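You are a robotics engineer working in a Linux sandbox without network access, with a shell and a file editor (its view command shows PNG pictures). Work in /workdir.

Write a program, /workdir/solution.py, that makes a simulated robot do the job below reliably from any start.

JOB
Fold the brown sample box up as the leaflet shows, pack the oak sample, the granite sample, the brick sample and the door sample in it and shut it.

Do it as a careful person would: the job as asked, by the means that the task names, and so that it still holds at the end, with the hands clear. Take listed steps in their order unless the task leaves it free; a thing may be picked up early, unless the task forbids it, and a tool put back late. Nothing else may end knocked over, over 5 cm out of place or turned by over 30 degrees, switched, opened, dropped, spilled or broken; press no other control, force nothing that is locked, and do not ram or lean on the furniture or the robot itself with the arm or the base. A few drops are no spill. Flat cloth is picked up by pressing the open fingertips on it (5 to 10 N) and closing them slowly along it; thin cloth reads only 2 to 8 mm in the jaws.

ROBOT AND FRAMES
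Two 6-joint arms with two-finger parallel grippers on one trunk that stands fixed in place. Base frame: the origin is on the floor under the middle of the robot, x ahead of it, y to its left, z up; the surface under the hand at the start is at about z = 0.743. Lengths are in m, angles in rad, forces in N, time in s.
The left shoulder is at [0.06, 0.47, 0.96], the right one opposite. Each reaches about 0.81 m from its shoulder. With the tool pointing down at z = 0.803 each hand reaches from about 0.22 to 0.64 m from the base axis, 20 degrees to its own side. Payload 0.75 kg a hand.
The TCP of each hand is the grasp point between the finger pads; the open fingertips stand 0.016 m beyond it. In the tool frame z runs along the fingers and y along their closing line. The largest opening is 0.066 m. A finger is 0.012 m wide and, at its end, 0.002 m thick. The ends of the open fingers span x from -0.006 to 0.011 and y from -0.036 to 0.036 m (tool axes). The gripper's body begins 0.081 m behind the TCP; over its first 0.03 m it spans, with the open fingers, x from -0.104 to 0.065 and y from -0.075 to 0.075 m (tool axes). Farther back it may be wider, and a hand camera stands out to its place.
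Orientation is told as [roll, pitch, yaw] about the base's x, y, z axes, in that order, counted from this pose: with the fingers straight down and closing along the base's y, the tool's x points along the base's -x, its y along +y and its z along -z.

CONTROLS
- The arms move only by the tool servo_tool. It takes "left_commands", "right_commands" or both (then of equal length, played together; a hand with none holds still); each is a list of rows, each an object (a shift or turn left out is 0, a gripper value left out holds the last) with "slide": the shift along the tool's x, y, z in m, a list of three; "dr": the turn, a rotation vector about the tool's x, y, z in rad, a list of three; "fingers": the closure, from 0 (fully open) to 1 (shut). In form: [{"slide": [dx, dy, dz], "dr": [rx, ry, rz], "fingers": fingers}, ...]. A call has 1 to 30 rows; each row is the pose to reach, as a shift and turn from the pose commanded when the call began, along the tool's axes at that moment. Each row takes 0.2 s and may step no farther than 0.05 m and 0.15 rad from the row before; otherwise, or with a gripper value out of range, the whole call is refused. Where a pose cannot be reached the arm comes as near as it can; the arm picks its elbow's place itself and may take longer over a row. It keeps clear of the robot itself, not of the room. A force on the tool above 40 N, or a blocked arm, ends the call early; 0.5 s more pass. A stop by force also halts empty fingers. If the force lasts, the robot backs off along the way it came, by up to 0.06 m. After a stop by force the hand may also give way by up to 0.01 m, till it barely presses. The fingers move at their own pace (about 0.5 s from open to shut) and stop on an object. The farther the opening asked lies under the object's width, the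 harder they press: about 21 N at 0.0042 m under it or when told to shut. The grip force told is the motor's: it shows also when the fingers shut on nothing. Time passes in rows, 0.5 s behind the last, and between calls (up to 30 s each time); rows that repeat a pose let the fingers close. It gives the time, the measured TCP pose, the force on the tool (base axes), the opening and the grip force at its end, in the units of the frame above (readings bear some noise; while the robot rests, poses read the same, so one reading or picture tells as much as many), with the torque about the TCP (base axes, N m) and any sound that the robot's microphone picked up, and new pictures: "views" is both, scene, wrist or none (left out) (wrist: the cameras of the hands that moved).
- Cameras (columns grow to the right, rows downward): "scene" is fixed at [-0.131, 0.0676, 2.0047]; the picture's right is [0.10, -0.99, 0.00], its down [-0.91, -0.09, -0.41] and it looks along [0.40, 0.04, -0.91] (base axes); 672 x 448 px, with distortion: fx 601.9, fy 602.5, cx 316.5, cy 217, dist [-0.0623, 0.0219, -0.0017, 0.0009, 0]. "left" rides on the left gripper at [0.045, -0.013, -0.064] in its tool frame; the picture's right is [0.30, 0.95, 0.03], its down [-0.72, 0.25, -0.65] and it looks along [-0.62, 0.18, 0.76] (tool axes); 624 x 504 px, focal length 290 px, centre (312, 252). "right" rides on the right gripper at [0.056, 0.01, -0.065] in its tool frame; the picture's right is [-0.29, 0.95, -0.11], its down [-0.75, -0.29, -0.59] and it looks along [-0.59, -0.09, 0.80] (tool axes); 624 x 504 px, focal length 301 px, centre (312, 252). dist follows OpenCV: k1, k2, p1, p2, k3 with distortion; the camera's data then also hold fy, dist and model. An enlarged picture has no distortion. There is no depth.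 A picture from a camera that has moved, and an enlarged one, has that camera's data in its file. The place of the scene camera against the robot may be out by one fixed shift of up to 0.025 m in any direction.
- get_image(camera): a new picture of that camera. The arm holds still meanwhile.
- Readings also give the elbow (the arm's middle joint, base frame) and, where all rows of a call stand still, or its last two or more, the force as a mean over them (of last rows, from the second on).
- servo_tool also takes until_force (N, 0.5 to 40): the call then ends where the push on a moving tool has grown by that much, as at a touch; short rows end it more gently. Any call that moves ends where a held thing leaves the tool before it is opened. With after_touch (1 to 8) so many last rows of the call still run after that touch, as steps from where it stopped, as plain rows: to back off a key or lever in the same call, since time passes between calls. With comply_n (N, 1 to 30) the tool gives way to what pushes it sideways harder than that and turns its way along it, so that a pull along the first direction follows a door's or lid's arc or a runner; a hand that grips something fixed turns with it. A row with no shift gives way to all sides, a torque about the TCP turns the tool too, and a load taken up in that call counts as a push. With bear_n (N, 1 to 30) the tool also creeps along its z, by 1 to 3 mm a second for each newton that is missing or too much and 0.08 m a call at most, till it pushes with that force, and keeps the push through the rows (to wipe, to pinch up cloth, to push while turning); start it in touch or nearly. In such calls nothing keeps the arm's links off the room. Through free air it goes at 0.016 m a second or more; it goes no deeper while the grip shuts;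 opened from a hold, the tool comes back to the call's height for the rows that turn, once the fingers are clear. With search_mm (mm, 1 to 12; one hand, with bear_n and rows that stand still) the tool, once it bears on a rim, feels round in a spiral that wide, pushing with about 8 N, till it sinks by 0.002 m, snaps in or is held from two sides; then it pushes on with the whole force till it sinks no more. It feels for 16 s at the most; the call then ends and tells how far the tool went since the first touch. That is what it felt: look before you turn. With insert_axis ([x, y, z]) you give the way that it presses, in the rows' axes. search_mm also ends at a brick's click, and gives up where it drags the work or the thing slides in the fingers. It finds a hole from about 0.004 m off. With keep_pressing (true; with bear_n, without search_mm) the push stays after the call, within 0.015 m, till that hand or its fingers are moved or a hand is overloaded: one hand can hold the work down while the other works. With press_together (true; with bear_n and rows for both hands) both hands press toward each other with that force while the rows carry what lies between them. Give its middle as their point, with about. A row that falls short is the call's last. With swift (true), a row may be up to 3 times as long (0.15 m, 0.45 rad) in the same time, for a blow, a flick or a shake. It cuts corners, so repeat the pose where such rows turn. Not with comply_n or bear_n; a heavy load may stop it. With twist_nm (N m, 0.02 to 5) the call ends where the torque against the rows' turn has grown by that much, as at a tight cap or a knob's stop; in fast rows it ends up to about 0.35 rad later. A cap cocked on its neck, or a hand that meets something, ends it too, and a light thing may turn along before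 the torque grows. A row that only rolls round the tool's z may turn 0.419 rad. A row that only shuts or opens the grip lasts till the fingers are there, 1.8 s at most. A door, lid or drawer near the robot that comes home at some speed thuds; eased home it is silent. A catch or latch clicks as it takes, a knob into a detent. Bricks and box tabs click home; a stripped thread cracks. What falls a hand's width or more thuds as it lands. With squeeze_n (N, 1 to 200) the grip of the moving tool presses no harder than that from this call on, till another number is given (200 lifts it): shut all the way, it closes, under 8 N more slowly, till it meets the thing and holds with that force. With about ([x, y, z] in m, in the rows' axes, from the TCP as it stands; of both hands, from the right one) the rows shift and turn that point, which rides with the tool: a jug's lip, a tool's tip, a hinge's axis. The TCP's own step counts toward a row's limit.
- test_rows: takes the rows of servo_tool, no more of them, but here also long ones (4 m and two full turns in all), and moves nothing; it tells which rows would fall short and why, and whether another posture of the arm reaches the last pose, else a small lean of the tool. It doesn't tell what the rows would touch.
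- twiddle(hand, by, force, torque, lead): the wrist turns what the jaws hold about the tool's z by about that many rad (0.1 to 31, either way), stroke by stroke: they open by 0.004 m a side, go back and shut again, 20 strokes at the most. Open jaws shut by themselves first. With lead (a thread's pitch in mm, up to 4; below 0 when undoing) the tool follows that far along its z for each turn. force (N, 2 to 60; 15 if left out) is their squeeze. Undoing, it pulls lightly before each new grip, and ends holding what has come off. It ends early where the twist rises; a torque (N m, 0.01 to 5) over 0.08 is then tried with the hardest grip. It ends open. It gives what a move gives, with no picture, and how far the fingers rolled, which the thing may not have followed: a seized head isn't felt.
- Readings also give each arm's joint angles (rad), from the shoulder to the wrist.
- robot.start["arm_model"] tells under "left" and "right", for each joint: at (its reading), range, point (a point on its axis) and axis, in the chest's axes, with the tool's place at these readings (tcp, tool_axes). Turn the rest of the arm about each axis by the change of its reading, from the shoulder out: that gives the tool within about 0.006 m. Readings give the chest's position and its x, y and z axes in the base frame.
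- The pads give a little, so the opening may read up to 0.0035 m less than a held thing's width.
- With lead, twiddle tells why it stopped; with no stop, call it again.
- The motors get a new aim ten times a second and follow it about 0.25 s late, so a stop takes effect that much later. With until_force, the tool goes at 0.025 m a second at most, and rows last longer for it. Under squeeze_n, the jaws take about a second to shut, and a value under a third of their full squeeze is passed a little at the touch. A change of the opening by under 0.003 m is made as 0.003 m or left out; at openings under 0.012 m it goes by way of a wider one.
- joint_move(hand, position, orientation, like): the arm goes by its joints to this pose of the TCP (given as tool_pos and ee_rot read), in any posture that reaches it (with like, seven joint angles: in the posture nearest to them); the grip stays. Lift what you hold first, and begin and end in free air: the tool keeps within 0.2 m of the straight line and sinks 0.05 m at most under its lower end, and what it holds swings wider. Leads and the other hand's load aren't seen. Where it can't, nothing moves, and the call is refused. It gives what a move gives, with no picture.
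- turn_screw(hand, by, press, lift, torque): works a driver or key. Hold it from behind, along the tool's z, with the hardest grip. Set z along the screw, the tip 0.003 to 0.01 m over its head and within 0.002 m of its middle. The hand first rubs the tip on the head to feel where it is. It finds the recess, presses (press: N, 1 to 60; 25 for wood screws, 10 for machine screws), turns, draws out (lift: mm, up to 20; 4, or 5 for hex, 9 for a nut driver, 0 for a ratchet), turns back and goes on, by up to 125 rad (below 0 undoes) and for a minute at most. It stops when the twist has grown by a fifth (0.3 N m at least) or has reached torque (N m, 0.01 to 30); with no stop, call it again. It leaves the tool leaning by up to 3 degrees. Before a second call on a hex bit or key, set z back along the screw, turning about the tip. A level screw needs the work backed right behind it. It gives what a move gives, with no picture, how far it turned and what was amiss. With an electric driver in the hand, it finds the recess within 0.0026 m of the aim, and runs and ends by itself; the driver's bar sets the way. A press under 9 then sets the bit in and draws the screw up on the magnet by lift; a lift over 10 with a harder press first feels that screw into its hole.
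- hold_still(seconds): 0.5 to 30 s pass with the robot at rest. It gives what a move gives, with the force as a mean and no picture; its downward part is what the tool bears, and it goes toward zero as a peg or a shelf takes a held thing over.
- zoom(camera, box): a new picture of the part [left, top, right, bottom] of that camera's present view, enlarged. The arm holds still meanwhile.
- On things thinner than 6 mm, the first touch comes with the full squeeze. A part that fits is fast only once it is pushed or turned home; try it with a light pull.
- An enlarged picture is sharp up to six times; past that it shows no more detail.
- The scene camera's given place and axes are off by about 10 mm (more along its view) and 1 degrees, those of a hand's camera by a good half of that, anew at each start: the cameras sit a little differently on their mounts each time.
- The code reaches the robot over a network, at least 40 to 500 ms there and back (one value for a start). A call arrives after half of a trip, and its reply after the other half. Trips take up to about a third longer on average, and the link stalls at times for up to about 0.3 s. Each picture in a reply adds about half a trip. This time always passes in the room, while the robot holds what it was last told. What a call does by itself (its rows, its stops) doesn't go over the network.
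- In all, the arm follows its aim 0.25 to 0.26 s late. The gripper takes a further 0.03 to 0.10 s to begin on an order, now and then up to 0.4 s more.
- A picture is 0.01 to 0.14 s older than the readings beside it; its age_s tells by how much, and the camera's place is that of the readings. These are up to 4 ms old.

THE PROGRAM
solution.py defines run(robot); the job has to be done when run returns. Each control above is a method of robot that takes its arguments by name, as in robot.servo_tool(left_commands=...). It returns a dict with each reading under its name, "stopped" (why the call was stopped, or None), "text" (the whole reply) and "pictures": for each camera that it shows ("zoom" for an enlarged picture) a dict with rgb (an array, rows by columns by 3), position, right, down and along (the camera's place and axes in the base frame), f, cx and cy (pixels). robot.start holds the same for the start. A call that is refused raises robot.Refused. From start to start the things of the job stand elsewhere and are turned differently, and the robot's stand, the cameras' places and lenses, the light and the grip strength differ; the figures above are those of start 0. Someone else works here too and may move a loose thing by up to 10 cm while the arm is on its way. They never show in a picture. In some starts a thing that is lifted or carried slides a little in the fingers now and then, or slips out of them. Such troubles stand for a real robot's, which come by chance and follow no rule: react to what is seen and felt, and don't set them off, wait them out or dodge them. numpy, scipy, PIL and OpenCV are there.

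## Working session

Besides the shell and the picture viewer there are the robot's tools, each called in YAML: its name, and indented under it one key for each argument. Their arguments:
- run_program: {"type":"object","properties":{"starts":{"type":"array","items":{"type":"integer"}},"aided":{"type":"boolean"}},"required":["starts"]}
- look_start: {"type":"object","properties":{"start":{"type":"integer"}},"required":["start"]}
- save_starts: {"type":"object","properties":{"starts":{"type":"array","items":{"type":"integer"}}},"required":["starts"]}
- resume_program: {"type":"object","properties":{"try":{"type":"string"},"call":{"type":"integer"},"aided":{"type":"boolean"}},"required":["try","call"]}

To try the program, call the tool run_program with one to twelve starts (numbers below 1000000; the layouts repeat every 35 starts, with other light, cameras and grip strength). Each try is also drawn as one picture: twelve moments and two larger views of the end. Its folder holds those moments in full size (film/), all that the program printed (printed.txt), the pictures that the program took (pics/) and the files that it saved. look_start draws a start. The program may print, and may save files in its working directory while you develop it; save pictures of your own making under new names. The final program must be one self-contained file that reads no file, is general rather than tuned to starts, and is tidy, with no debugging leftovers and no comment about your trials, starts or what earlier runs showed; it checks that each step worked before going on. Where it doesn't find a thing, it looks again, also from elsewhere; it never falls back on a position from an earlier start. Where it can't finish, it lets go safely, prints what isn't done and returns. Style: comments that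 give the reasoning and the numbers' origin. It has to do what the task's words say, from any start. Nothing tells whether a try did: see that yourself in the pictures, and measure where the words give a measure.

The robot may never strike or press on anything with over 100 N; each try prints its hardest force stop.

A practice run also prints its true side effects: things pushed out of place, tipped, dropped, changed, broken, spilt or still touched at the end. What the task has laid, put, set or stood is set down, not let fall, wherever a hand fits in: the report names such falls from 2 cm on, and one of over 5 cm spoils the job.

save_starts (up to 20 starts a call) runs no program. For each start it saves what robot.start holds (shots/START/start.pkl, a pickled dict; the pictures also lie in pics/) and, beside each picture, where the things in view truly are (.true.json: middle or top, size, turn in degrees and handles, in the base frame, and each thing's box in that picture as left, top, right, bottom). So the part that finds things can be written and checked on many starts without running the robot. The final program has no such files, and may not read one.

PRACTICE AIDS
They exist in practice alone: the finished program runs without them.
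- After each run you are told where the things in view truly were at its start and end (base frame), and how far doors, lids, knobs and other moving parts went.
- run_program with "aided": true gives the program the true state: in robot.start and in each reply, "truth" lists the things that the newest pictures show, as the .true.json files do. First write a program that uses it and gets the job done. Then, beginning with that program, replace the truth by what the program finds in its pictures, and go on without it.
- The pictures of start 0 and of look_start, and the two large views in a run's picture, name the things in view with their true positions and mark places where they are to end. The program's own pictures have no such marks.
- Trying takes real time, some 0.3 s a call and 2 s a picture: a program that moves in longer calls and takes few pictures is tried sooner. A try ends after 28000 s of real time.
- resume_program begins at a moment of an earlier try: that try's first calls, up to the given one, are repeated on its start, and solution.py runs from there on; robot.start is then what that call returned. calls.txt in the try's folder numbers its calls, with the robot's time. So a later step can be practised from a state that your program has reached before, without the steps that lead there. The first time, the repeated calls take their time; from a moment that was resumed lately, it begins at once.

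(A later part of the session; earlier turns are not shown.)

```bash
cd /workdir && ls && wc -l src/*.py && cat src/p5_finding.py
```

```text
build.py
dev
ed.py
last.sh
lg
ll
mont.py
pics
py
runs
sb
shots
solution.py
src
start0
tmp
   121 src/p1_geometry.py
   233 src/p2_arm.py
   118 src/p3_things.py
   199 src/p4_vision.py
   163 src/p5_finding.py
   137 src/p6_room.py
   277 src/p7_bench.py
   281 src/p8_folding.py
   404 src/p9_job.py
  1933 total
def hand_view(arm, picture):
    """The view of a hand camera, with its own fingers and the robot's platform left out."""
    q = posture(arm.side, camera_pose(picture) @ inv(arm.mount))
    view = View(picture, arm.camera(q))
    for side in (-1, 1):
        view.hide(moved(arm.true(q), (FINGER + arm.opening() / 2 * Y) * (1, side, 1)))
    view.hide_platform()
    return view


# A hand camera's view of the flat blank: the joint readings, the camera's pose in the blank's frame as the
# picture alone tells it, and the matrix that weighs an error of that pose.
Sighting = namedtuple("Sighting", "arm q view eye weight")


def sighting_of(blank, arm, view):
    """Readings may be 6 degrees off, which is some 50 mm on the table, so the blank is first searched for."""
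    view.seek_card(view.colours_round(blank)[0])
    near = search([view], search([view], blank, 80, 12, 8, 3), 12, 4, 3, 1)
    fit = refine([view], near, 0 * near.values, (30, 0.1), reaches=(24, 16, 12, 8, 5, 3))
    if fit.points < 60 or fit.share < 0.7:
        return None
    # However well the picture fits, the arm's model is good to about 0.5 mm and 0.002 rad only.
    doubt = inv(fit.information[-6:, -6:]) + np.diag(np.repeat((0.5, 0.002), 3)) ** 2
    q = posture(arm.side, camera_pose(view.lens) @ inv(arm.mount))
    return Sighting(arm, q, view, inv(fit.thing.pose) @ fit.eyes[0], np.linalg.cholesky(inv(doubt)).T)


def calibrate(arms, sightings, touches, blank):
    """Set the arms' errors so that all sightings agree on one place of the blank, and return it at that place.
    Those that do not agree are struck out.  Touches are joint readings of the first arm with its fingertips on
    the blank."""
    def misfit(x):
        for arm, error in zip(arms, x[4:].reshape(len(arms), -1)):
            arm.error = error
        off = [inv(lying(x[:3], x[3]) @ s.eye) @ s.arm.camera(s.q) for s in sightings]
        seen = [s.weight @ np.r_[E[:3, 3], cv2.Rodrigues(E[:3, :3])[0][:, 0]] for s, E in zip(sightings, off)]
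        felt = [(arms[0].true(q)[2, 3] - x[3] - CARD) / 0.3 for q in touches]
        return np.concatenate(seen + [felt, x[4:] / size[4:]])

    size = np.r_[20, 20, 2, 20, np.tile(Arm.ERROR_SIZE, len(arms))]
    x = np.concatenate([blank.values[:3], [blank.z]] + [arm.error for arm in arms])
    x = least_squares(misfit, x, x_scale=size, loss="soft_l1", f_scale=3, max_nfev=8).x
    off = abs(misfit(x))[:6 * len(sightings)]
    if off.max() > 9:  # Good sightings of a blank that lies still agree to some 5 times their doubt.
        del sightings[off.argmax() // 6]
        return calibrate(arms, sightings, touches, blank)
    return Box(np.r_[x[:3], blank.values[3:]], x[3])


def contrast(view, part):
    """The length of a panel's outline that shows as a change of shade, less some for that which does not."""
    outline = Outline(view, part, 3)
    sides = [moved(part.pose, outline.points(part) + d * outline.outward) for d in (-1.5, 1.5)]
    change = norm(np.log(view.value(view.rgb, sides[0]) / view.value(view.rgb, sides[1])), axis=1)
    return 3 * (np.minimum(change / 0.25, 1) - 0.45) @ view.value(view.clear, sides[1])


def measure(views, box, unsure, reach, swing):
    """Fit the box to the views.  One unsure crease may be at any angle; several are near their given ones."""
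    def agreement(other, name):
        return (match(views, other, other.values[None, :3], 2.5)[0]
                + sum(contrast(view, other.part(name)) for view in views))

    def fitted(other, reaches):
        # Any folded crease may have given a little, but a new angle is taken only if it shows to 1 degree.
        fit = refine(views, other, np.r_[5, 5, 2, 6 * (abs(other.values[3:]) > 3)], (1, 0.003), reaches)
        unclear = np.diag(inv(fit.information))[3:len(other.values)] > 1
        fit.thing.values[3:][unclear] = other.values[3:][unclear]
        return fit

    box = search(views, box, reach, swing, 7 + reach / 40, 2 + swing / 30)
    for near in (len(unsure) > 1, True):
        box = fitted(search(views, box, 15, 4, 2.5, 0.8), (20, 10, 4)).thing
        for name in unsure:
            least = -12 if name.endswith("ear") else 0
            angles = np.maximum(box[name] + np.arange(-8, 8.1), least) if near else np.arange(least, 130, 3)
            box = max((box.folded({name: angle}) for angle in angles), key=lambda other: agreement(other, name))
    return fitted(box, (4, 3))


def in_place(view, box):
    """The share of the box's outline in sight that is within 7 mm of where it should be."""
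    outline = Outline(view, box, 4)
    inside, outside = (view.value(view.evidence, moved(box.pose, outline.points(box) + d * outline.outward))
                       for d in (-7, 7))
    return (np.sum((inside > 0) & (outside < 0)) + 5) / (np.count_nonzero(inside * outside) + 5)


def find_leaflet(views, colours, blank):
    """The leaflet is where its white margins, its four dark brown drawings and the table before it agree best
    with the pictures.  Its points are given as (up the sheet, to the left)."""
    white = np.r_[grid([7], range(-195, 196, 30)), grid(range(30, 291, 37), (-199, 199)),
                  grid((20, 50, 85, 182), (-180, -60, 92))]
    brown = np.concatenate([at + grid((-12, 12), (-20, 20)) for at in ((58, 148), (52, 24), (50, -124), (215, 148))])
    sheet = np.r_[white, brown] @ [unit(np.array([LEAFLET_BACK, 0, LEAFLET_UP])), Y]
    points = np.r_[sheet, grid([-9], range(-195, 196, 30), [0])]
    pattern = np.where(np.arange(len(points)) < len(white), 1.0, -1.0)
    # Paper is redder than the table and bluer than the card: 1.5 and 3 times as bright as the card in these.
    whiteness = [np.clip(np.log((view.rgb / card / (1, 1, 1.8)).min(-1)) / 0.3, -1, 1) * view.clear
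                 for view, (card, _) in zip(views, colours)]

    def agreement(places):
        at = moved(lying(places, blank.z), points)
        return sum(view.value(image, at) @ (pattern - pattern.mean()) for view, image in zip(views, whiteness))

    places = grid(range(380, 850, 15), range(-100, 600, 15), range(-45, 46, 5))
    for step in (6, 2, 0):
        score = np.concatenate([agreement(part) for part in np.array_split(places, 10)])
        places = places[score.argmax()] + step * grid(range(-3, 4), range(-3, 4), np.arange(-3, 4) / 3)
    return Leaflet(places[0], blank.z), score.max() / len(points)


def fit_sample(views, at, z):
    """Fit a sample that lies within about 15 mm of a point."""
    tries = [search(views, Sample([*at, yaw, *Sample.USUAL], z), 16, 0, 4, 1) for yaw in range(0, 180, 15)]
    best = max(tries, key=lambda sample: match(views, sample, sample.values[None, :3], 4)[0])
    return refine(views, best, (8, 8, 8, 6, 4, 0.3), (1.5, 0.002), reaches=(10, 6, 4))


def is_sample(fit):
    """The samples' sizes differ by up to a fifth from the usual ones."""
    return fit.points >= 25 and fit.share > 0.55 and abs(fit.thing.values[3:5] / Sample.USUAL[:2] - 1).max() < 0.22


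def samples_in(views, z, xs, ys):
    """The samples that the views show within the grid xs by ys, the clearest first.  They are fitted wherever
    something of a sample's size has bare ground round it."""
    spots = grid(xs, ys, [z + 10])[:, None]
    inside, ring = (np.array([(*polar(radius, a), 0) for a in range(0, 360, 30)]) for radius in (15, 58))
    score, seen = 0, 0.5
    for view in views:
        score += np.minimum(view.value(view.evidence, spots + inside).mean(1),
                            0.3 - view.value(view.evidence, spots + ring).mean(1))
        seen += view.value(view.clear, spots + inside).mean(1)
    score, found = score / seen, []
    for _ in range(8):
        if score.max() < 0.45:
            break
        at = spots[score.argmax(), 0, :2]
        score[norm(spots[:, 0, :2] - at, axis=1) < 45] = 0
        fit = fit_sample(views, at, z)
        if is_sample(fit) and all(norm(fit.thing.values[:2] - other.values[:2]) > 35 for other in found):
            found.append(fit.thing)
    return found


def find_in_tray(views, box, sample):
    """The sample at the place in the tray where the rim of its top shows best, and the share of the rim that shows.
    Colour is no guide in the tray's deep shadows, but across a rim the light changes by 30 % or more."""
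    rim = np.r_[grid((-1, 1), np.linspace(-0.8, 0.8, 5), [0]), grid(np.linspace(-0.85, 0.85, 7), (-1, 1), [0])]
    places = grid(range(-72, 73, 4), range(-52, 53, 4), range(0, 180, 9))
    for margin, keep in ((4, 60), (2.5, 10), (1.5, 1)):
        T = box.pose @ lying(places, CARD + sample.values[5])
        inside, outside = (moved(T, rim * sample.values[3:] / 2 + d * np.trunc(rim)) for d in (-margin, margin))
        share = 0
        for view in views:
            change = norm(np.log(view.value(view.rgb, inside) / view.value(view.rgb, outside)), axis=-1)
            share += (np.clip(change / 0.2 - 0.6, 0, 1) * view.value(view.clear, inside)).mean(1) / len(views)
        best = places[np.argsort(-share)[:keep]]
        places = (best[:, None] + margin / 2.5 * grid((-1, 0, 1), (-1, 0, 1), (-2, 0, 2))).reshape(-1, 3)
    at = moved(box.pose, (*best[0, :2], CARD))
    return Sample(np.r_[at[:2], box.values[2] + best[0, 2], sample.values[3:]], at[2]), share.max()
```

```bash
cd /workdir && cat src/p9_job.py
```

```text
# ----------------------------------------------------------------------------------------------------- packing

SAMPLES = 4
# Holds on a sample, in its frame: across its width, upright or leaning along it to reach farther, and tilted by as
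# much as its thickness allows.  The pads' middle lies 3 mm along the hand's x.
HOLDS = np.array([shift((4 * sin(lean), 0, 7 + abs(tilt) / 3)) @ turn(X, tilt)
                  @ hand_pose((0, 0, 0), (sin(lean), 0, -cos(lean)), flip * Y) @ shift(-3 * X)
                  for tilt, lean, flip in product((0, -10, 10), (0, -20, 20, -35, 35, -45, 45), (1, -1))])
UPRIGHT = HOLDS[:2]
Slot = namedtuple("Slot", "length x row")
TRAY_MOUTH = grid((-89, 89), (-69, 72), [55])
# The middle of where the left hand folds best, and of where both hands reach.
WORKPLACE, HANDOVER = np.array([400, 200]), np.array([380, 0, TABLE_ABOUT])


def slant(poses):
    return np.degrees(np.arccos(-poses[..., 2, 2]))


def with_run_up(poses):
    """Each pose, after the one from which the hand sees what it is about to take."""
    return np.stack([raised(poses, 15) @ shift(-60 * Z), poses], -3)


def widened(corners, by):
    return (corners[:, None] + grid((-by, by), (-by, by), [0])).reshape(-1, 3)


def slots_for(lengths):
    """Places in the tray for two rows of two samples, 7 mm end to end.  The longest shares a row with the
    shortest, which keeps all from the side walls, where the lid's wings come down."""
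    a, b, c, d = sorted(lengths)
    return [Slot(a, d / 2 + 3.5, 1), Slot(d, -a / 2 - 3.5, 1), Slot(b, c / 2 + 3.5, -1), Slot(c, -b / 2 - 3.5, -1)]


def in_slot(slot, width):
    """A sample's pose in the box's frame.  The rows lie 14 mm apart, for a finger."""
    return shift((slot.x, 1.5 + (width / 2 + 7) * slot.row, CARD))


class Packer(Bench):
    """Finding the samples, bringing them within the left hand's reach and laying them in the tray."""

    def __init__(self, robot):
        super().__init__(robot)
        self.packed, self.slots = [], []  # The packed samples' corners in the box's frame, and the free slots.
        self.carried = None  # The arm that holds a sample, and the pose in which it took it.
        self.underway = None  # A sample that was last on its way to the tray.

    def in_tray(self, sample):
        return sample.z > self.box.z

    def for_samples(self, arm, view):
        for thing in (self.box, self.room.leaflet):
            for solid in thing.solids():
                view.hide(moved(thing.pose, widened(solid, 4)))
        view.seek_samples(arm.table_colour, self.box.z)
        return view

    def look_in_tray(self):
        """The sample that was on its way to the tray, if it is seen in there.  In a bare tray, shadows and walls
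        make up for at most 0.7 of a rim."""
        views = self.look()
        for view in views:
            view.clear *= view.covered_by(moved(self.box.pose, TRAY_MOUTH))
            for corners in self.packed:
                view.hide(moved(self.box.pose, widened(corners[1::2], 2)))
        sample, share = find_in_tray(views, self.box, self.underway)
        return sample if share > 0.75 else None

    def find_samples(self):
        """Look over the table, from more and more places, till all samples that are not yet packed are found."""
        views, strays = [], list(filter(None, [self.underway and self.look_in_tray()]))
        for arm, standpoints in (
                (self.right, [((420, -160), 20), ((460, 0), 110), ((340, -40), -30)]),
                (self.right, [((580, -150), 60), ((280, -240), 80), ((450, -300), -20)]),
                (self.left, [((330, 130), -30), ((520, 150), -90), ((400, 350), 30)])):
            self.park(self.left if arm is self.right else self.right)
            for at, roll in standpoints:
                offset = 340 * Z - 70 * np.r_[unit(at - SHOULDER[arm.side][:2]), 0]
                views.append(self.for_samples(arm, self.view_from(arm, np.r_[at, self.box.z], offset, roll)))
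            self.room.samples = strays + samples_in(views, self.box.z, range(180, 760, 8), range(-380, 420, 8))
            if len(self.room.samples) >= SAMPLES - len(self.packed):
                break
        self.park(arm)
        del self.room.samples[SAMPLES - len(self.packed):]
        for sample in self.room.samples:
            self.room.bears(sample.corners())

    def from_box(self, points):
        """How far points are from the tray and from what lies behind it, each taken as a solid block."""
        corners, points = (moved(inv(self.box.pose), p) for p in (self.box.corners(), points))
        return np.minimum(*(np.maximum(block.min(0) - points, points - block.max(0)).max(-1)
                            for block in (corners[corners[:, 1] < 100], corners[corners[:, 1] > 100])))

    def free_round(self, points):
        """How far points on the table are from the box, from all else and from the table's known edge."""
        return np.minimum.reduce([self.from_box(points), self.room.gap(points), self.room.footing(points) + 10])

    def room_for(self, arm, grasps):
        """The leeway of a hand that comes to each of these poses."""
        poses = with_run_up(grasps)
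        return np.minimum(self.room.leeway(arm, poses), self.from_box(moved(poses, HAND_OUTLINE[2:])).min((-1, -2)) - 8)

    def reach_for(self, arm, sample, hold):
        """Go close to a hold on a sample, measure the sample from there and return it as it lies now."""
        self.park(self.left if arm is self.right else self.right)
        self.travel(arm, with_run_up(sample.pose @ hold)[0], WIDEST)
        if self.in_tray(sample):
            return sample
        views = [self.for_samples(arm, self.picture(arm))]
        fit = refine(views, search(views, sample, 15, 12, 3, 3), (5, 5, 5, 1.5, 1.5, 1), (0.3, 0.001), (16, 8, 5))
        if not is_sample(fit):
            raise Setback("a sample is no longer where it was")
        return fit.thing

    def take(self, arm, sample, hold):
        sample = self.reach_for(arm, sample, hold)
        grasp, width = sample.pose @ hold, sample.values[4]
        if self.in_tray(sample):
            arm.fingers(width + 10)
        arm.move(grasp @ shift(-30 * Z), pace=12)
        arm.settle(2)
        arm.move(grasp, pace=7)
        arm.squeeze = 200
        arm.fingers(0)
        if abs(arm.opening() + 1.5 - width) > 7:
            raise Setback("the fingers have not got hold of a sample")
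        self.carried = (arm, grasp)

    def carry(self, arm, T):
        """Carry the held sample just over the other samples, the walls or the lid, and lower it till it bears."""
        way = np.linspace(arm.aim()[:3, 3], T[:3, 3], 12)[:, None] * (1, 1, 0) + grid((-45, 45), (-45, 45), [self.box.z])
        lift = next((lift for lift in (38, 68) if self.from_box(way + lift * Z).min() > 3), 190)
        arm.travel(raised(T, min(lift, 65)), self.box.z + 7 + lift, holding=True)
        arm.settle(holding=True)
        arm.move(raised(T, 12), pace=10, holding=True)
        arm.follow([Way(T, None, 3)] * 2, pace=4, holding=True)

    def release(self, arm):
        self.carried = None
        arm.let_go(min(arm.opening() + 10, WIDEST), 60)

    def lay_elsewhere(self, sample, suits):
        """Lay a sample where suits(poses) gives a leeway, with either hand.  Return it, or None for lack of room."""
        places = grid(range(250, 601, 20), range(-160, 301, 20), range(0, 360, 30))
        poses = lying(places, sample.z)
        room = np.minimum(suits(poses), self.free_round(poses[:, :3, 3]) - 50)
        places, poses, room, options = places[room > 0], poses[room > 0], room[room > 0], []
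        for arm, hold in product((self.right, self.left), HOLDS):
            here = self.room_for(arm, sample.pose @ hold)
            if here > -3 and len(places):
                there = np.minimum(room, self.room_for(arm, poses @ hold))
                turning = abs(posture(arm.side, poses @ hold) - posture(arm.side, sample.pose @ hold)).sum(1)
                worth = (min(2 * here, 20) - slant(hold) / 6 - 50 * abs(hold[2, 1])
                         + np.minimum(there, 20) - 1.3 * turning)
                options += zip(worth[there > 0], places[there > 0], repeat(arm), repeat(hold))
        if not options:
            return None
        _, place, arm, hold = max(options, key=lambda option: option[0])
        self.take(arm, sample, hold)
        self.carry(arm, lying(place, sample.z) @ hold)
        self.release(arm)
        return sample.changed(np.r_[place, sample.values[3:]])

    def draw(self, sample, toward):
        """Draw a sample that cannot be gripped up to 45 mm toward a point: with the fingertips hooked behind it
        or, failing room for that, pressed on it, where they slip by about half the way."""
        options, at, penned = [], sample.pose[:3, 3], self.in_tray(sample)
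        far = min(norm((toward - at)[:2]), 45)
        for arm, lean, flip, aside, hooked in product((self.left, self.right), (-20, 0, 20, 35, 45), (1, -1),
                                                      (-60, -30, 0, 30, 60), (not penned, False)):
            outward = unit((at - SHOULDER[arm.side]) * (1, 1, 0))
            way = np.r_[polar(1, heading(toward - at) + aside), 0]
            behind = abs(way @ sample.pose[:3, :2]) @ sample.values[3:5] / 2 + 16 + max(lean, 0) / 4 if hooked else 0
            start = hand_pose(at - behind * way + (9 if hooked else sample.values[5]) * Z,
                              outward * sin(lean) - Z * cos(lean), flip * np.cross(Z, outward))
            ends = np.array([start, shift((far + 15 * hooked) * way) @ start])
            leeway = min(self.room_for(arm, ends).min(), 15 if penned else self.free_round(at + far * way) - 40)
            worth = min(3 * leeway, 15) + 12 * hooked - abs(aside) / 10 - abs(lean) / 20
            options.append((worth, leeway, arm, inv(sample.pose) @ ends, 0 if hooked else 14))
        _, leeway, arm, touches, press = max(options, key=lambda option: option[0])
        if leeway < -6:
            raise Setback("a sample lies out of reach")
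        start, end = self.reach_for(arm, sample, touches[0]).pose @ touches
        arm.fingers(16)
        arm.follow([Way(raised(start, 25)), Way(start)] + [Way(start, None, press)] * 2, pace=8)
        arm.move(end, press=press, pace=8)
        arm.rise(40, pace=8)

    def lay_in_tray(self, sample, hold):
        """Lay a sample in the slot for its length.  Return it as it is then seen to lie, or else as it was felt."""
        arm, slot = self.left, min(self.slots, key=lambda slot: abs(slot.length - sample.values[3]))
        self.take(arm, sample, hold)
        self.underway, place = sample, self.box.pose @ in_slot(slot, arm.opening() + 1.5)
        self.carry(arm, place @ UPRIGHT[self.room.leeway(arm, with_run_up(place @ UPRIGHT)).argmax()])
        if (arm.at() - arm.aim())[2, 3] > 8:
            raise Setback("a sample does not go down into the tray")
        self.release(arm)
        felt = Sample(np.r_[place[:2, 3], self.box.values[2], sample.values[3:]], place[2, 3])
        return self.look_in_tray() or felt

    def count_as_packed(self, sample):
        """Count a sample as packed if it lies in a free slot, and move the slot beside it along."""
        for slot in self.slots:
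            off = inv(self.box.pose @ in_slot(slot, sample.values[4])) @ sample.pose
            if norm(off[:2, 3]) < 11 and abs(off[0, 1]) < sin(12):
                self.slots = [other._replace(x=other.x + off[0, 3] * (other.row == slot.row))
                              for other in self.slots if other is not slot]
                self.packed.append(moved(inv(self.box.pose), sample.corners()))
                self.underway = None
                return True
        return False

    def hemmed_in(self, sample):
        """Whether the tray's walls or the packed samples leave no room for a finger beside a sample."""
        aside = sample.values[4] / 2 + 7
        tips = moved(inv(self.box.pose) @ sample.pose, grid((-7, 7), (-aside, aside), [7]))
        blocked = [((tips > corners.min(0)) & (tips < corners.max(0))).all(1) for corners in self.packed]
        return self.in_tray(sample) and (np.any(blocked) or np.any(abs(tips[:, :2]) > (84, 66)))

    def handle(self, sample):
        """Take a sample one stage on: into the tray if the left hand can take it upright, else to where it can.
        Return the sample if it is still loose and its place is known."""
        def upright(poses):
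            return self.room_for(self.left, poses[..., None, :, :] @ UPRIGHT)

        if self.count_as_packed(sample):
            return None
        if upright(sample.pose).max() > -3 and not self.hemmed_in(sample):
            return self.lay_in_tray(sample, UPRIGHT[upright(sample.pose).argmax()])
        if self.in_tray(sample):
            return self.draw(sample, np.mean([self.box.pose @ in_slot(slot, 45) for slot in self.slots], 0)[:3, 3])
        return self.lay_elsewhere(sample, lambda poses: upright(poses).max(1) - 5) or self.draw(sample, HANDOVER)


class Job(Folder, Packer):
    """The steps of the job.  Each looks at what it has done, and may be begun anew after a setback."""

    def clear_workplace(self):
        """Lay aside the samples that would be in the way of the folding, if there is room for them elsewhere."""
        def aside(poses):
            return norm(poses[..., :2, 3] - WORKPLACE, axis=-1) - 175

        self.find_samples()
        for sample in [sample for sample in self.room.samples if aside(sample.pose) < -55]:
            self.room.samples.remove(sample)
            self.room.samples.append(self.lay_elsewhere(sample, aside) or sample)
        self.park(self.right)

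    def fold_flap(self, name, enough, aim, farthest):
        self.focus, top = PANELS[name].crease[:3, 3] * (0.75, 0.85, 1) - 28 * X, aim / KEEPS
        for _ in range(8):
            if self.box[name] >= enough:
                return
            if self.box[name] < 15:
                self.pry_up(name)
            else:
                self.bend(name, top)
                top = min(top + 4, farthest)
            self.look()
        raise Setback(f"the {name} does not stay folded")

    def fold_ear(self, name, enough, aim):
        self.focus, top = PANELS[name].crease[:3, 3] * (0.5, 0.9, 0) + 25 * Z, aim / KEEPS
        for _ in range(4):
            if self.box[name] >= enough:
                return
            self.turn_ear(name, top)
            top += 5
            self.look()
        raise Setback(f"the {name} does not stay folded")

    def raise_front(self):
        self.focus = (0, -80, 30)
        if self.box["front wall"] < 30:
            self.tip_forward()
            self.look()
        if self.box["front wall"] < 30:
            raise Setback("the front wall has not come up")

    def lock_front(self):
        self.focus = (0, -80, 30)
        if not self.front_locked:
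            self.roll_front()
            self.look()
        if not self.front_locked:
            raise Setback("the inner wall's tabs have not clicked home")

    def crease_back(self):
        self.focus = (0, 80, 40)
        if self.box["bottom"] < 20:
            self.swing_tray(94, 38)
            self.look()
        if self.box["bottom"] < 20:
            raise Setback("the back wall has not been creased")

    def set_tray_down(self):
        self.focus = (0, 80, 40)
        if self.box["bottom"] > 10:
            self.swing_tray(0)
            self.look()
        if self.box["back wall"] < 15:
            raise Setback("the tray does not stand on the table")

    def place_tray(self):
        def over_slots(box, style):
            grasps = [box.pose @ in_slot(slot, 50) @ UPRIGHT[int(style.flip < 0)] for slot in self.slots]
            return [Way(raised(T, height), WIDEST) for T in grasps for height in (100, 0)]

        self.focus, samples = 20 * Z, self.room.samples
        self.slots = slots_for(([sample.values[3] for sample in samples] + [Sample.USUAL[0]] * SAMPLES)[:SAMPLES])
        self.approach(over_slots, left_of=max([110] + [sample.values[1] + 90 for sample in samples]))

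    def pack(self, count):
        """Go on till this many samples are in the tray, always with the one nearest to the left arm."""
        for _ in range(12):
            if len(self.packed) >= count:
                return
            if len(self.packed) + len(self.room.samples) < SAMPLES:
                self.find_samples()
            if not self.room.samples:
                raise Setback("a sample was not found")
            self.room.samples.sort(key=lambda sample: norm(sample.values[:2] - SHOULDER["left"][:2]))
            self.room.samples += filter(None, [self.handle(self.room.samples.pop(0))])
        raise Setback("a sample could not be brought to the tray")

    def shut(self):
        """The lid's last degrees show only from low down, and the last three not at all: the walls hide them."""
        self.focus, self.more_offsets = 40 * Z, [(-190, 0, 170)]
        if self.box["back wall"] + self.box["lid"] < 176:
            self.close_lid()
            self.look()
        if self.box["back wall"] + self.box["lid"] < 176:
            raise Setback("the lid does not stay shut")

    def let_go(self):
        """Free both hands.  A sample that is still held is laid back where it was taken."""
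        carried, self.carried = self.carried, None
        if carried and carried[0].opening() > 12:
            with suppress(Setback):
                self.carry(*carried)
        for arm in (self.right, self.left, self.right):  # Either hand may be in the other's way at first.
            if arm.aim()[2, 3] < TABLE_ABOUT + 200:
                with suppress(Setback):
                    arm.let_go(min(arm.opening() + 30, WIDEST), 45)

    def withdraw(self):
        self.park(self.right)
        self.park(self.left)

    def attempt(self, step):
        """Do a step.  After a setback, let go, look how things stand and begin it anew.  A fit to a picture that
        shows nothing of use ends in a ValueError, which counts as a setback too."""
        for tries in range(6):
            try:
                if tries:
                    self.let_go()
                if tries and step != self.survey:
                    self.park(self.right)
                    self.look()
                return step()
            except (Setback, ValueError, self.robot.Refused) as setback:
                reason = setback
        raise GiveUp(reason)

    def steps(self):
        """The steps in the leaflet's order.  The angles are those at which a crease is folded enough for the next
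        step, at which it is meant to rest and, for flaps, to which it can be bent at most."""
        sides = ("far", "near")
        yield "find the box", self.survey
        yield "find the samples", self.clear_workplace
        for name in (f"{side} side" for side in sides):
            yield f"fold the {name}", partial(self.fold_flap, name, 84.5, 88, 152)
        for name in (f"{side} front ear" for side in sides):
            yield f"fold the {name}", partial(self.fold_ear, name, 77, 85)
        yield "raise the front wall", self.raise_front
        yield "lock the inner wall", self.lock_front
        for name in (f"{side} back ear" for side in sides):
            yield f"fold the {name}", partial(self.fold_ear, name, 81, 89)
        yield "fold the back wall", self.crease_back
        for name in (f"{side} wing" for side in sides):
            yield f"fold the {name}", partial(self.fold_flap, name, 90, 95, 174)
        yield "fold the tuck", partial(self.fold_flap, "tuck", 58, 65, 115)
        yield "set the tray down", self.set_tray_down
        yield "put the tray within reach", self.place_tray
        for count in range(1, SAMPLES + 1):
            yield f"pack sample {count} of {SAMPLES}", partial(self.pack, count)
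        yield "shut the lid", self.shut
        yield "take the hands away", self.withdraw


def run(robot):
    job = Job(robot)
    to_do = dict(job.steps())
    try:
        for name, step in job.steps():
            job.attempt(step)
            del to_do[name]
        print("The box is folded, packed and shut.")
    except GiveUp as reason:
        with suppress(robot.Refused):
            job.let_go()
        print(f"Gave up, because {reason}.  Not done: {', '.join(to_do)}.")
```

```bash
cd /workdir && cat src/p1_geometry.py src/p2_arm.py
```

```text
"""Fold the brown mailer box, pack the four samples in it and shut it.

The left hand does all the folding, in the leaflet's order, and packs; the right hand steadies the box and brings
over the samples that lie beyond the left one's reach.  Before each step the box is measured anew, by fitting a
hinged model of it to pictures of the hand camera, and is slid to where the arm has room for that step.  After
each step it is measured again, and the step is repeated if it has not worked.

Lengths are in mm and forces in N.  Joint angles are in rad, all other angles in degrees.  A pose is a 4 x 4
matrix; a hand's pose is that of the middle between its fingertips.
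"""
import re
from collections import namedtuple
from contextlib import suppress
from functools import partial
from itertools import product, repeat
from types import SimpleNamespace

import cv2
import numpy as np
from numpy.linalg import inv, norm
from scipy import ndimage
from scipy.optimize import least_squares
from scipy.spatial.distance import cdist
from scipy.spatial.transform import Rotation


class Setback(Exception):
    """A step went wrong in a way that a new look and a new try may put right."""


class GiveUp(Exception):
    """The job cannot go on."""


# ---------------------------------------------------------------------------------------------------- geometry

X, Y, Z = np.eye(3)


def sin(degrees):
    return np.sin(np.radians(degrees))


def cos(degrees):
    return np.cos(np.radians(degrees))


def heading(v):
    return np.degrees(np.arctan2(v[1], v[0]))


def unit(v):
    return v / np.maximum(norm(v, axis=-1, keepdims=True), 1e-12)


def polar(radius, angle, aside=0.0):
    """The 2D point at this radius and angle, set aside toward the smaller angles."""
    return np.array([radius * cos(angle) + aside * sin(angle), radius * sin(angle) - aside * cos(angle)])


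def pose(axes, point):
    T = np.eye(4)
    T[:3, :3], T[:3, 3] = axes, point
    return T


def shift(by):
    return pose(np.eye(3), by)


def raised(T, by):
    return shift(by * Z) @ T


def rotation(vector):
    return cv2.Rodrigues(np.array(vector, float))[0]


def turn(axis, angle, through=(0, 0, 0)):
    R = rotation(axis * np.radians(angle))
    return pose(R, through - R @ through)


def nudge(v):
    """The pose of a shift v[:3] and a rotation vector v[3:] (rad)."""
    return pose(rotation(v[3:6]), v[:3])


def lying(places, z):
    """Poses on a level surface from rows of (x, y, yaw)."""
    x, y, yaw = np.moveaxis(np.asarray(places, float), -1, 0)
    T = np.zeros(x.shape + (4, 4)) + np.eye(4)
    T[..., 0, 0], T[..., 0, 1], T[..., 1, 0], T[..., 1, 1] = cos(yaw), -sin(yaw), sin(yaw), cos(yaw)
    T[..., 0, 3], T[..., 1, 3], T[..., 2, 3] = x, y, z
    return T


def moved(T, points):
    """Points (n x 3) under a pose or a stack of poses, or one point under one pose."""
    points = np.asarray(points, float)
    if points.ndim == 1:
        return T[:3, :3] @ points + T[:3, 3]
    return points @ np.swapaxes(T[..., :3, :3], -1, -2) + T[..., None, :3, 3]


def grid(*axes):
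    return np.stack(np.meshgrid(*axes, indexing="ij"), -1).reshape(-1, len(axes)).astype(float)


def hand_pose(point, along=-Z, closing=Y):
    along = unit(np.asarray(along, float))
    closing = unit(np.asarray(closing) - along * np.dot(closing, along))
    return pose(np.column_stack([np.cross(closing, along), closing, along]), point)


def straight(A, B, step, swing):
    """Poses from just after A to B, at most step (mm) and swing (degrees) apart."""
    D = inv(A) @ B
    v = np.r_[D[:3, 3], Rotation.from_matrix(D[:3, :3]).as_rotvec()]
    n = int(max(norm(v[:3]) / step, np.degrees(norm(v[3:])) / swing)) + 1
    return [A @ nudge(v * k / n) for k in range(1, n + 1)]
# -------------------------------------------------------------------------------------------------------- arms

# Link lengths and joint ranges as robot.start["arm_model"] tells them.  The joints are counted here as waist,
# shoulder, elbow, forearm roll, wrist pitch and wrist roll, all zero with the forearm and the hand level.
SHOULDER = {"left": np.array([60, 469.8, 960]), "right": np.array([60, -470.2, 960])}
UPPER_ARM, FOREARM, HAND = np.array([59.55, 0, 300]), 300.0, 215.74
TIP_BEYOND_TCP, WIDEST = 16.0, 66.0
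LOWEST = np.array([-3.054, -1.815, -1.536, -3.054, -1.832, -3.054])
HIGHEST = np.array([3.054, 1.221, 1.536, 3.054, 2.199, 3.054])
HAND_LEVEL = np.array([[0, 0, 1.0], [0, 1, 0], [-1, 0, 0]])
HAND_DOWN = np.diag([-1.0, 1, -1])
# The hand's outline in its own frame: the open fingers, their rail, what stands out to either side, the wrist.
HAND_OUTLINE = np.concatenate([grid([0], (-36, 36), [0]), grid((-24, 24), (-50, 50), [-60]),
                               grid((-22, 22), (-75, 75), (-88, -127)), grid([65], (-25, 25), (-78, -127)),
                               grid([-104], (-22, 22), (-115, -150)), grid((-35, 35), (-35, 35), (-170, -245))])
# The same as balls, for the gap between the two arms.
BALL = 33.0
HAND_BALLS = np.concatenate([grid([0], [0], range(-245, -30, 30)), grid([0], (-50, -25, 25, 50), [-105]),
                             grid((25, 45), [0], [-100]), grid((-30, -55, -85), [0], [-132])])
# How the soft joints follow, from commands compared with readings: their stiffness (N m/rad), their droop under
# the arm's weight (rad/N m) and the lag that friction leaves (rad, the shoulder's growing with its load).
STIFFNESS = np.array([43, 265, 227, 78, 37, 10.4])
DROOP = np.array([0, 2.1, 2.5, 9, 3, 0]) / 1e3
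FRICTION, FRICTION_BY_LOAD = np.array([2, 3.7, 7, 2.5, 3.7, 3]) / 1e3, np.array([0, 1.15, 0, 0, 0, 0]) / 1e3

# One point of a hand's way: its pose, its opening (None: as it is), how hard it is to press down and, if it has
# lifted a large part of the box there, the box's corners.
Way = namedtuple("Way", "pose width press box", defaults=(None, 0.0, None))


def chain(side, q):
    """The hand's pose, and a point on each joint's axis and that axis."""
    waist = rotation(Z * q[0])
    upper = waist @ rotation(Y * q[1])
    fore = upper @ rotation(Y * q[2]) @ rotation(X * q[3])
    hand = fore @ rotation(Y * q[4]) @ rotation(X * q[5])
    shoulder = SHOULDER[side]
    elbow = shoulder + upper @ UPPER_ARM
    wrist = elbow + FOREARM * fore[:, 0]
    return (pose(hand @ HAND_LEVEL, wrist + HAND * hand[:, 0]),
            np.array([shoulder, shoulder, elbow, wrist, wrist, wrist]),
            np.array([Z, waist[:, 1], waist[:, 1], fore[:, 0], fore[:, 1], hand[:, 0]]))


def posture(side, T):
    """Joint angles for a pose or a stack of poses, elbow up.  Out of reach, the arm comes out stretched."""
    wrist = T[..., :3, 3] - HAND * T[..., :3, 2] - SHOULDER[side]
    upper, kink = norm(UPPER_ARM), np.arctan2(UPPER_ARM[0], UPPER_ARM[2])
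    far = np.clip(norm(wrist, axis=-1), 50, upper + FOREARM - 1)
    waist = np.arctan2(wrist[..., 1], wrist[..., 0])
    shoulder = (np.arctan2(norm(wrist[..., :2], axis=-1), wrist[..., 2]) - kink
                - np.arccos((upper ** 2 + far ** 2 - FOREARM ** 2) / (2 * upper * far)))
    elbow = np.pi / 2 + kink - np.arccos((upper ** 2 + FOREARM ** 2 - far ** 2) / (2 * upper * FOREARM))
    fore = Rotation.from_euler("ZY", np.stack([waist, shoulder + elbow], -1).reshape(-1, 2)).inv().as_matrix()
    M = fore.reshape(waist.shape + (3, 3)) @ T[..., :3, :3] @ HAND_LEVEL.T
    return np.stack([waist, shoulder, elbow, np.arctan2(M[..., 1, 0], -M[..., 2, 0]),
                     np.arccos(np.clip(M[..., 0, 0], -1, 1)), np.arctan2(M[..., 0, 1], M[..., 0, 2])], -1)


def loads(side, q):
    """Joint torques (N m) from the arm's own weight, and from one newton along x, y and z at the fingertips."""
    T, points, axes = chain(side, q)

    def per_newton(at, last_joint):
        return np.cross(axes, at - points) * (np.arange(6) <= last_joint)[:, None] / 1e3

    # Weights (N) and their places, estimated from the size of the links.
    weights = [(7.75, points[1] + 0.7 * (points[2] - points[1]), 1),
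               (7.16, points[2] + 0.62 * (points[3] - points[2]), 2),
               (1.13, points[3] + 47 * T[:3, 2], 4), (8.34, points[3] + 110 * T[:3, 2] - 12 * T[:3, 0], 5)]
    return sum(w * per_newton(at, joint) @ -Z for w, at, joint in weights), per_newton(T[:3, 3], 5)


def camera_pose(picture):
    axes = np.column_stack([picture["right"], picture["down"], picture["along"]])
    return pose(Rotation.from_matrix(axes).as_matrix(), 1e3 * np.array(picture["position"]))


class Arm:
    """One arm, moved in true poses: what the readings miss and what the soft joints lose is made up for."""

    # The error of the readings is told by each joint's offset (rad) and bend under load (rad/N m), and by the
    # camera's shift and turn on its mount.  These are their likely sizes, from the robot's description.
    ERROR_SIZE = np.r_[[0.03, 0.03, 0.03, 0.08, 0.05, 0.05], [0.003] * 6, [5.0] * 3, [0.01] * 3]

    def __init__(self, robot, side):
        self.robot, self.side, self.reply = robot, side, robot.start
        self.error = np.zeros(18)
        self.mount = inv(self.read()) @ camera_pose(robot.start["pictures"][side])
        self.clicks, self.squeeze = 0, 200
        self.card_colour = self.table_colour = None
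        self.restart()

    def restart(self):
        """Go on from where the arm is.  Rows count from the commanded pose, which can only be estimated."""
        self.q = posture(self.side, self.read())
        # Which way each joint last went, and what the readings have shown to be wanting in angle and in force.
        self.drift, self.trim, self.surplus = np.zeros(6), np.zeros(6), np.zeros(3)
        self.command, self.command_known = self.order(), False

    def reading(self, name):
        return np.array(self.reply[f"{self.side}_{name}"])

    def read(self):
        axes = Rotation.from_euler("xyz", self.reading("ee_rot")).as_matrix() @ HAND_DOWN
        return pose(axes, 1e3 * self.reading("tool_pos")) @ shift(TIP_BEYOND_TCP * Z)

    def opening(self):
        return 1e3 * float(self.reading("opening"))

    def true(self, q):
        return chain(self.side, q + self.error[:6] + self.error[6:12] * loads(self.side, q)[0])[0]

    def joints(self, T):
        q = posture(self.side, T) - self.error[:6]
        return np.clip(q - self.error[6:12] * loads(self.side, q)[0], LOWEST + 0.03, HIGHEST - 0.03)

    def at(self):
        return self.true(posture(self.side, self.read()))

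    def aim(self):
        return self.true(self.q)

    def camera(self, q):
        return self.true(q) @ self.mount @ nudge(self.error[12:])

    def friction(self):
        return FRICTION + FRICTION_BY_LOAD * abs(loads(self.side, self.q)[0])

    def order(self, press=0.0):
        """The pose of the TCP to command so that the joints come to rest at self.q and the hand presses down."""
        weight, lever = loads(self.side, self.q)
        give = lever @ (self.surplus * min(press / 10, 1) - press * Z) / STIFFNESS
        q = self.q - DROOP * weight + self.friction() * self.drift + self.trim + give
        return chain(self.side, q)[0] @ shift(-TIP_BEYOND_TCP * Z)

    def follow(self, ways, pace=25.0, planted=False, holding=False, **options):
        """Move through the ways, pace mm a row at most.  A planted hand stands still on the table, where
        an allowance for friction would only add to its force."""
        rows, last, here = [], self.command, self.aim()
        for way in ways:
            for T in straight(here, way.pose, pace, 5.5):
                q = self.joints(T)
                # Friction swings round within about 3 mrad; a trim holds only near where it was found.
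                self.drift = np.zeros(6) if planted else np.clip(self.drift + (q - self.q) / 0.003, -1, 1)
                self.trim *= 0 if planted else np.exp(-abs(q - self.q) / 0.1)
                self.q = q
                rows += [(C, way.width) for C in straight(last, self.order(way.press), pace + 4, 8)]
                last = rows[-1][0]
            here = way.pose
        self.play(rows, holding, **options)

    def play(self, rows, holding=False, **options):
        while rows:
            batch, back = [], inv(self.command)
            for C, width in rows[:30]:
                D = back @ C
                batch.append({"slide": (D[:3, 3] / 1e3).tolist(),
                              "dr": Rotation.from_matrix(D[:3, :3]).as_rotvec().tolist()})
                if width is not None:
                    batch[-1]["fingers"] = float(np.clip(1 - width / WIDEST, 0, 1))
            self.reply = self.robot.servo_tool(**{self.side + "_commands": batch}, squeeze_n=self.squeeze,
                                               **options)
            self.clicks += "".join(re.findall(r"heard:.*", self.reply["text"])).count("click")
            stopped = self.reply["stopped"] or "short by" in self.reply["text"] and "a pose was out of reach"
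            if not stopped:
                self.command, rows = rows[len(batch) - 1][0], rows[30:]
                continue
            planned = self.q, self.drift, self.trim, self.surplus
            self.restart()
            if holding or "held thing left" not in stopped:
                raise Setback(stopped)
            # Card that slides out of the fingers is part of several folds: go on from that row.
            self.q, self.drift, self.trim, self.surplus = planned
            rows = rows[min(int(re.search(r"row (\d+)", stopped)[1]), len(rows) - 1):]
            rows[:1] = [(C, rows[0][1]) for C in straight(self.command, rows[0][0], 30, 8)]

    def move(self, T, width=None, press=0.0, **options):
        self.follow([Way(T, width, press)], **options)

    def bear(self, ways, least, most, per_call=2, **options):
        """Follow the ways in short calls, and keep the pressing force within bounds.  Left alone it is up to
        10 N off; sideways, up to 5 N of the reading is the joints' friction."""
        for k in range(0, len(ways), per_call):
            self.follow(ways[k:k + per_call], **options)
            force = self.reading("ft_force")
            excess = force - np.clip(force, (-5, -5, least), (5, 5, most))
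            self.surplus = np.clip(self.surplus + (0.5, 0.5, 0.8) * excess, -14, 14)

    def keep_height(self, ways, press):
        """Follow the ways in short calls, pressing as hard as it takes to keep the fingertips down on them."""
        for k in range(0, len(ways), 4):
            self.follow([way._replace(press=press) for way in ways[k:k + 4]])
            press = np.clip(press + 1.2 * (self.at() - self.aim())[2, 3], 0, 25)  # The arm gives 1 mm to 1.2 N.

    def rise(self, by, **options):
        self.move(raised(self.aim(), by), **options)

    def let_go(self, width, back):
        """Open the fingers and draw them back along themselves."""
        self.follow([Way(self.aim(), width)] * 3 + [Way(self.aim() @ shift(-back * Z))], pace=12)

    def fingers(self, width):
        self.play([(self.command, width)] * 3)

    def settle(self, within=1.5, holding=False):
        """Take out what friction has left between the aim and the readings."""
        for _ in range(7):
            if norm(self.at()[:3, 3] - self.aim()[:3, 3]) < within:
                break
            lead = self.friction() * self.drift + self.trim + self.q - posture(self.side, self.read())
            self.drift = np.clip(lead / self.friction(), -1, 1)
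            self.trim = np.clip(lead - self.friction() * self.drift, -0.02, 0.02)
            self.play([(self.order(), None)] * 2, holding)

    def travel(self, T, height, width=None, holding=False):
        """Go up till the whole hand is above this height, across, and down to T."""
        A, B = (raised(P, max(0, height - moved(P, HAND_OUTLINE)[:, 2].min())) for P in (self.aim(), T))
        if not self.command_known:
            # A move by the joints names its pose outright, so the commanded pose is known from then on.
            self.move(A)
            self.reply = self.robot.joint_move(
                hand=self.side, position=(self.command[:3, 3] / 1e3).tolist(),
                orientation=Rotation.from_matrix(self.command[:3, :3] @ HAND_DOWN).as_euler("xyz").tolist())
            self.command_known = True
        # The hand turns as evenly moving joints would turn it, which keeps the wrist within its ranges.
        qa, qb = self.joints(A), self.joints(B)
        n = int(max(abs(qb - qa).sum() / 0.2, norm(B[:3, 3] - A[:3, 3]) / 24)) + 2
        across = [pose(self.true(q)[:3, :3], p)
                  for q, p in zip(np.linspace(qa, qb, n), np.linspace(A[:3, 3], B[:3, 3], n))]
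        self.surplus = np.zeros(3)
        # After a fast move the arm needs two more rows to catch up.
        self.follow([Way(A)] + [Way(P, width) for P in across[1:] + [T] * 3], holding=holding)
```

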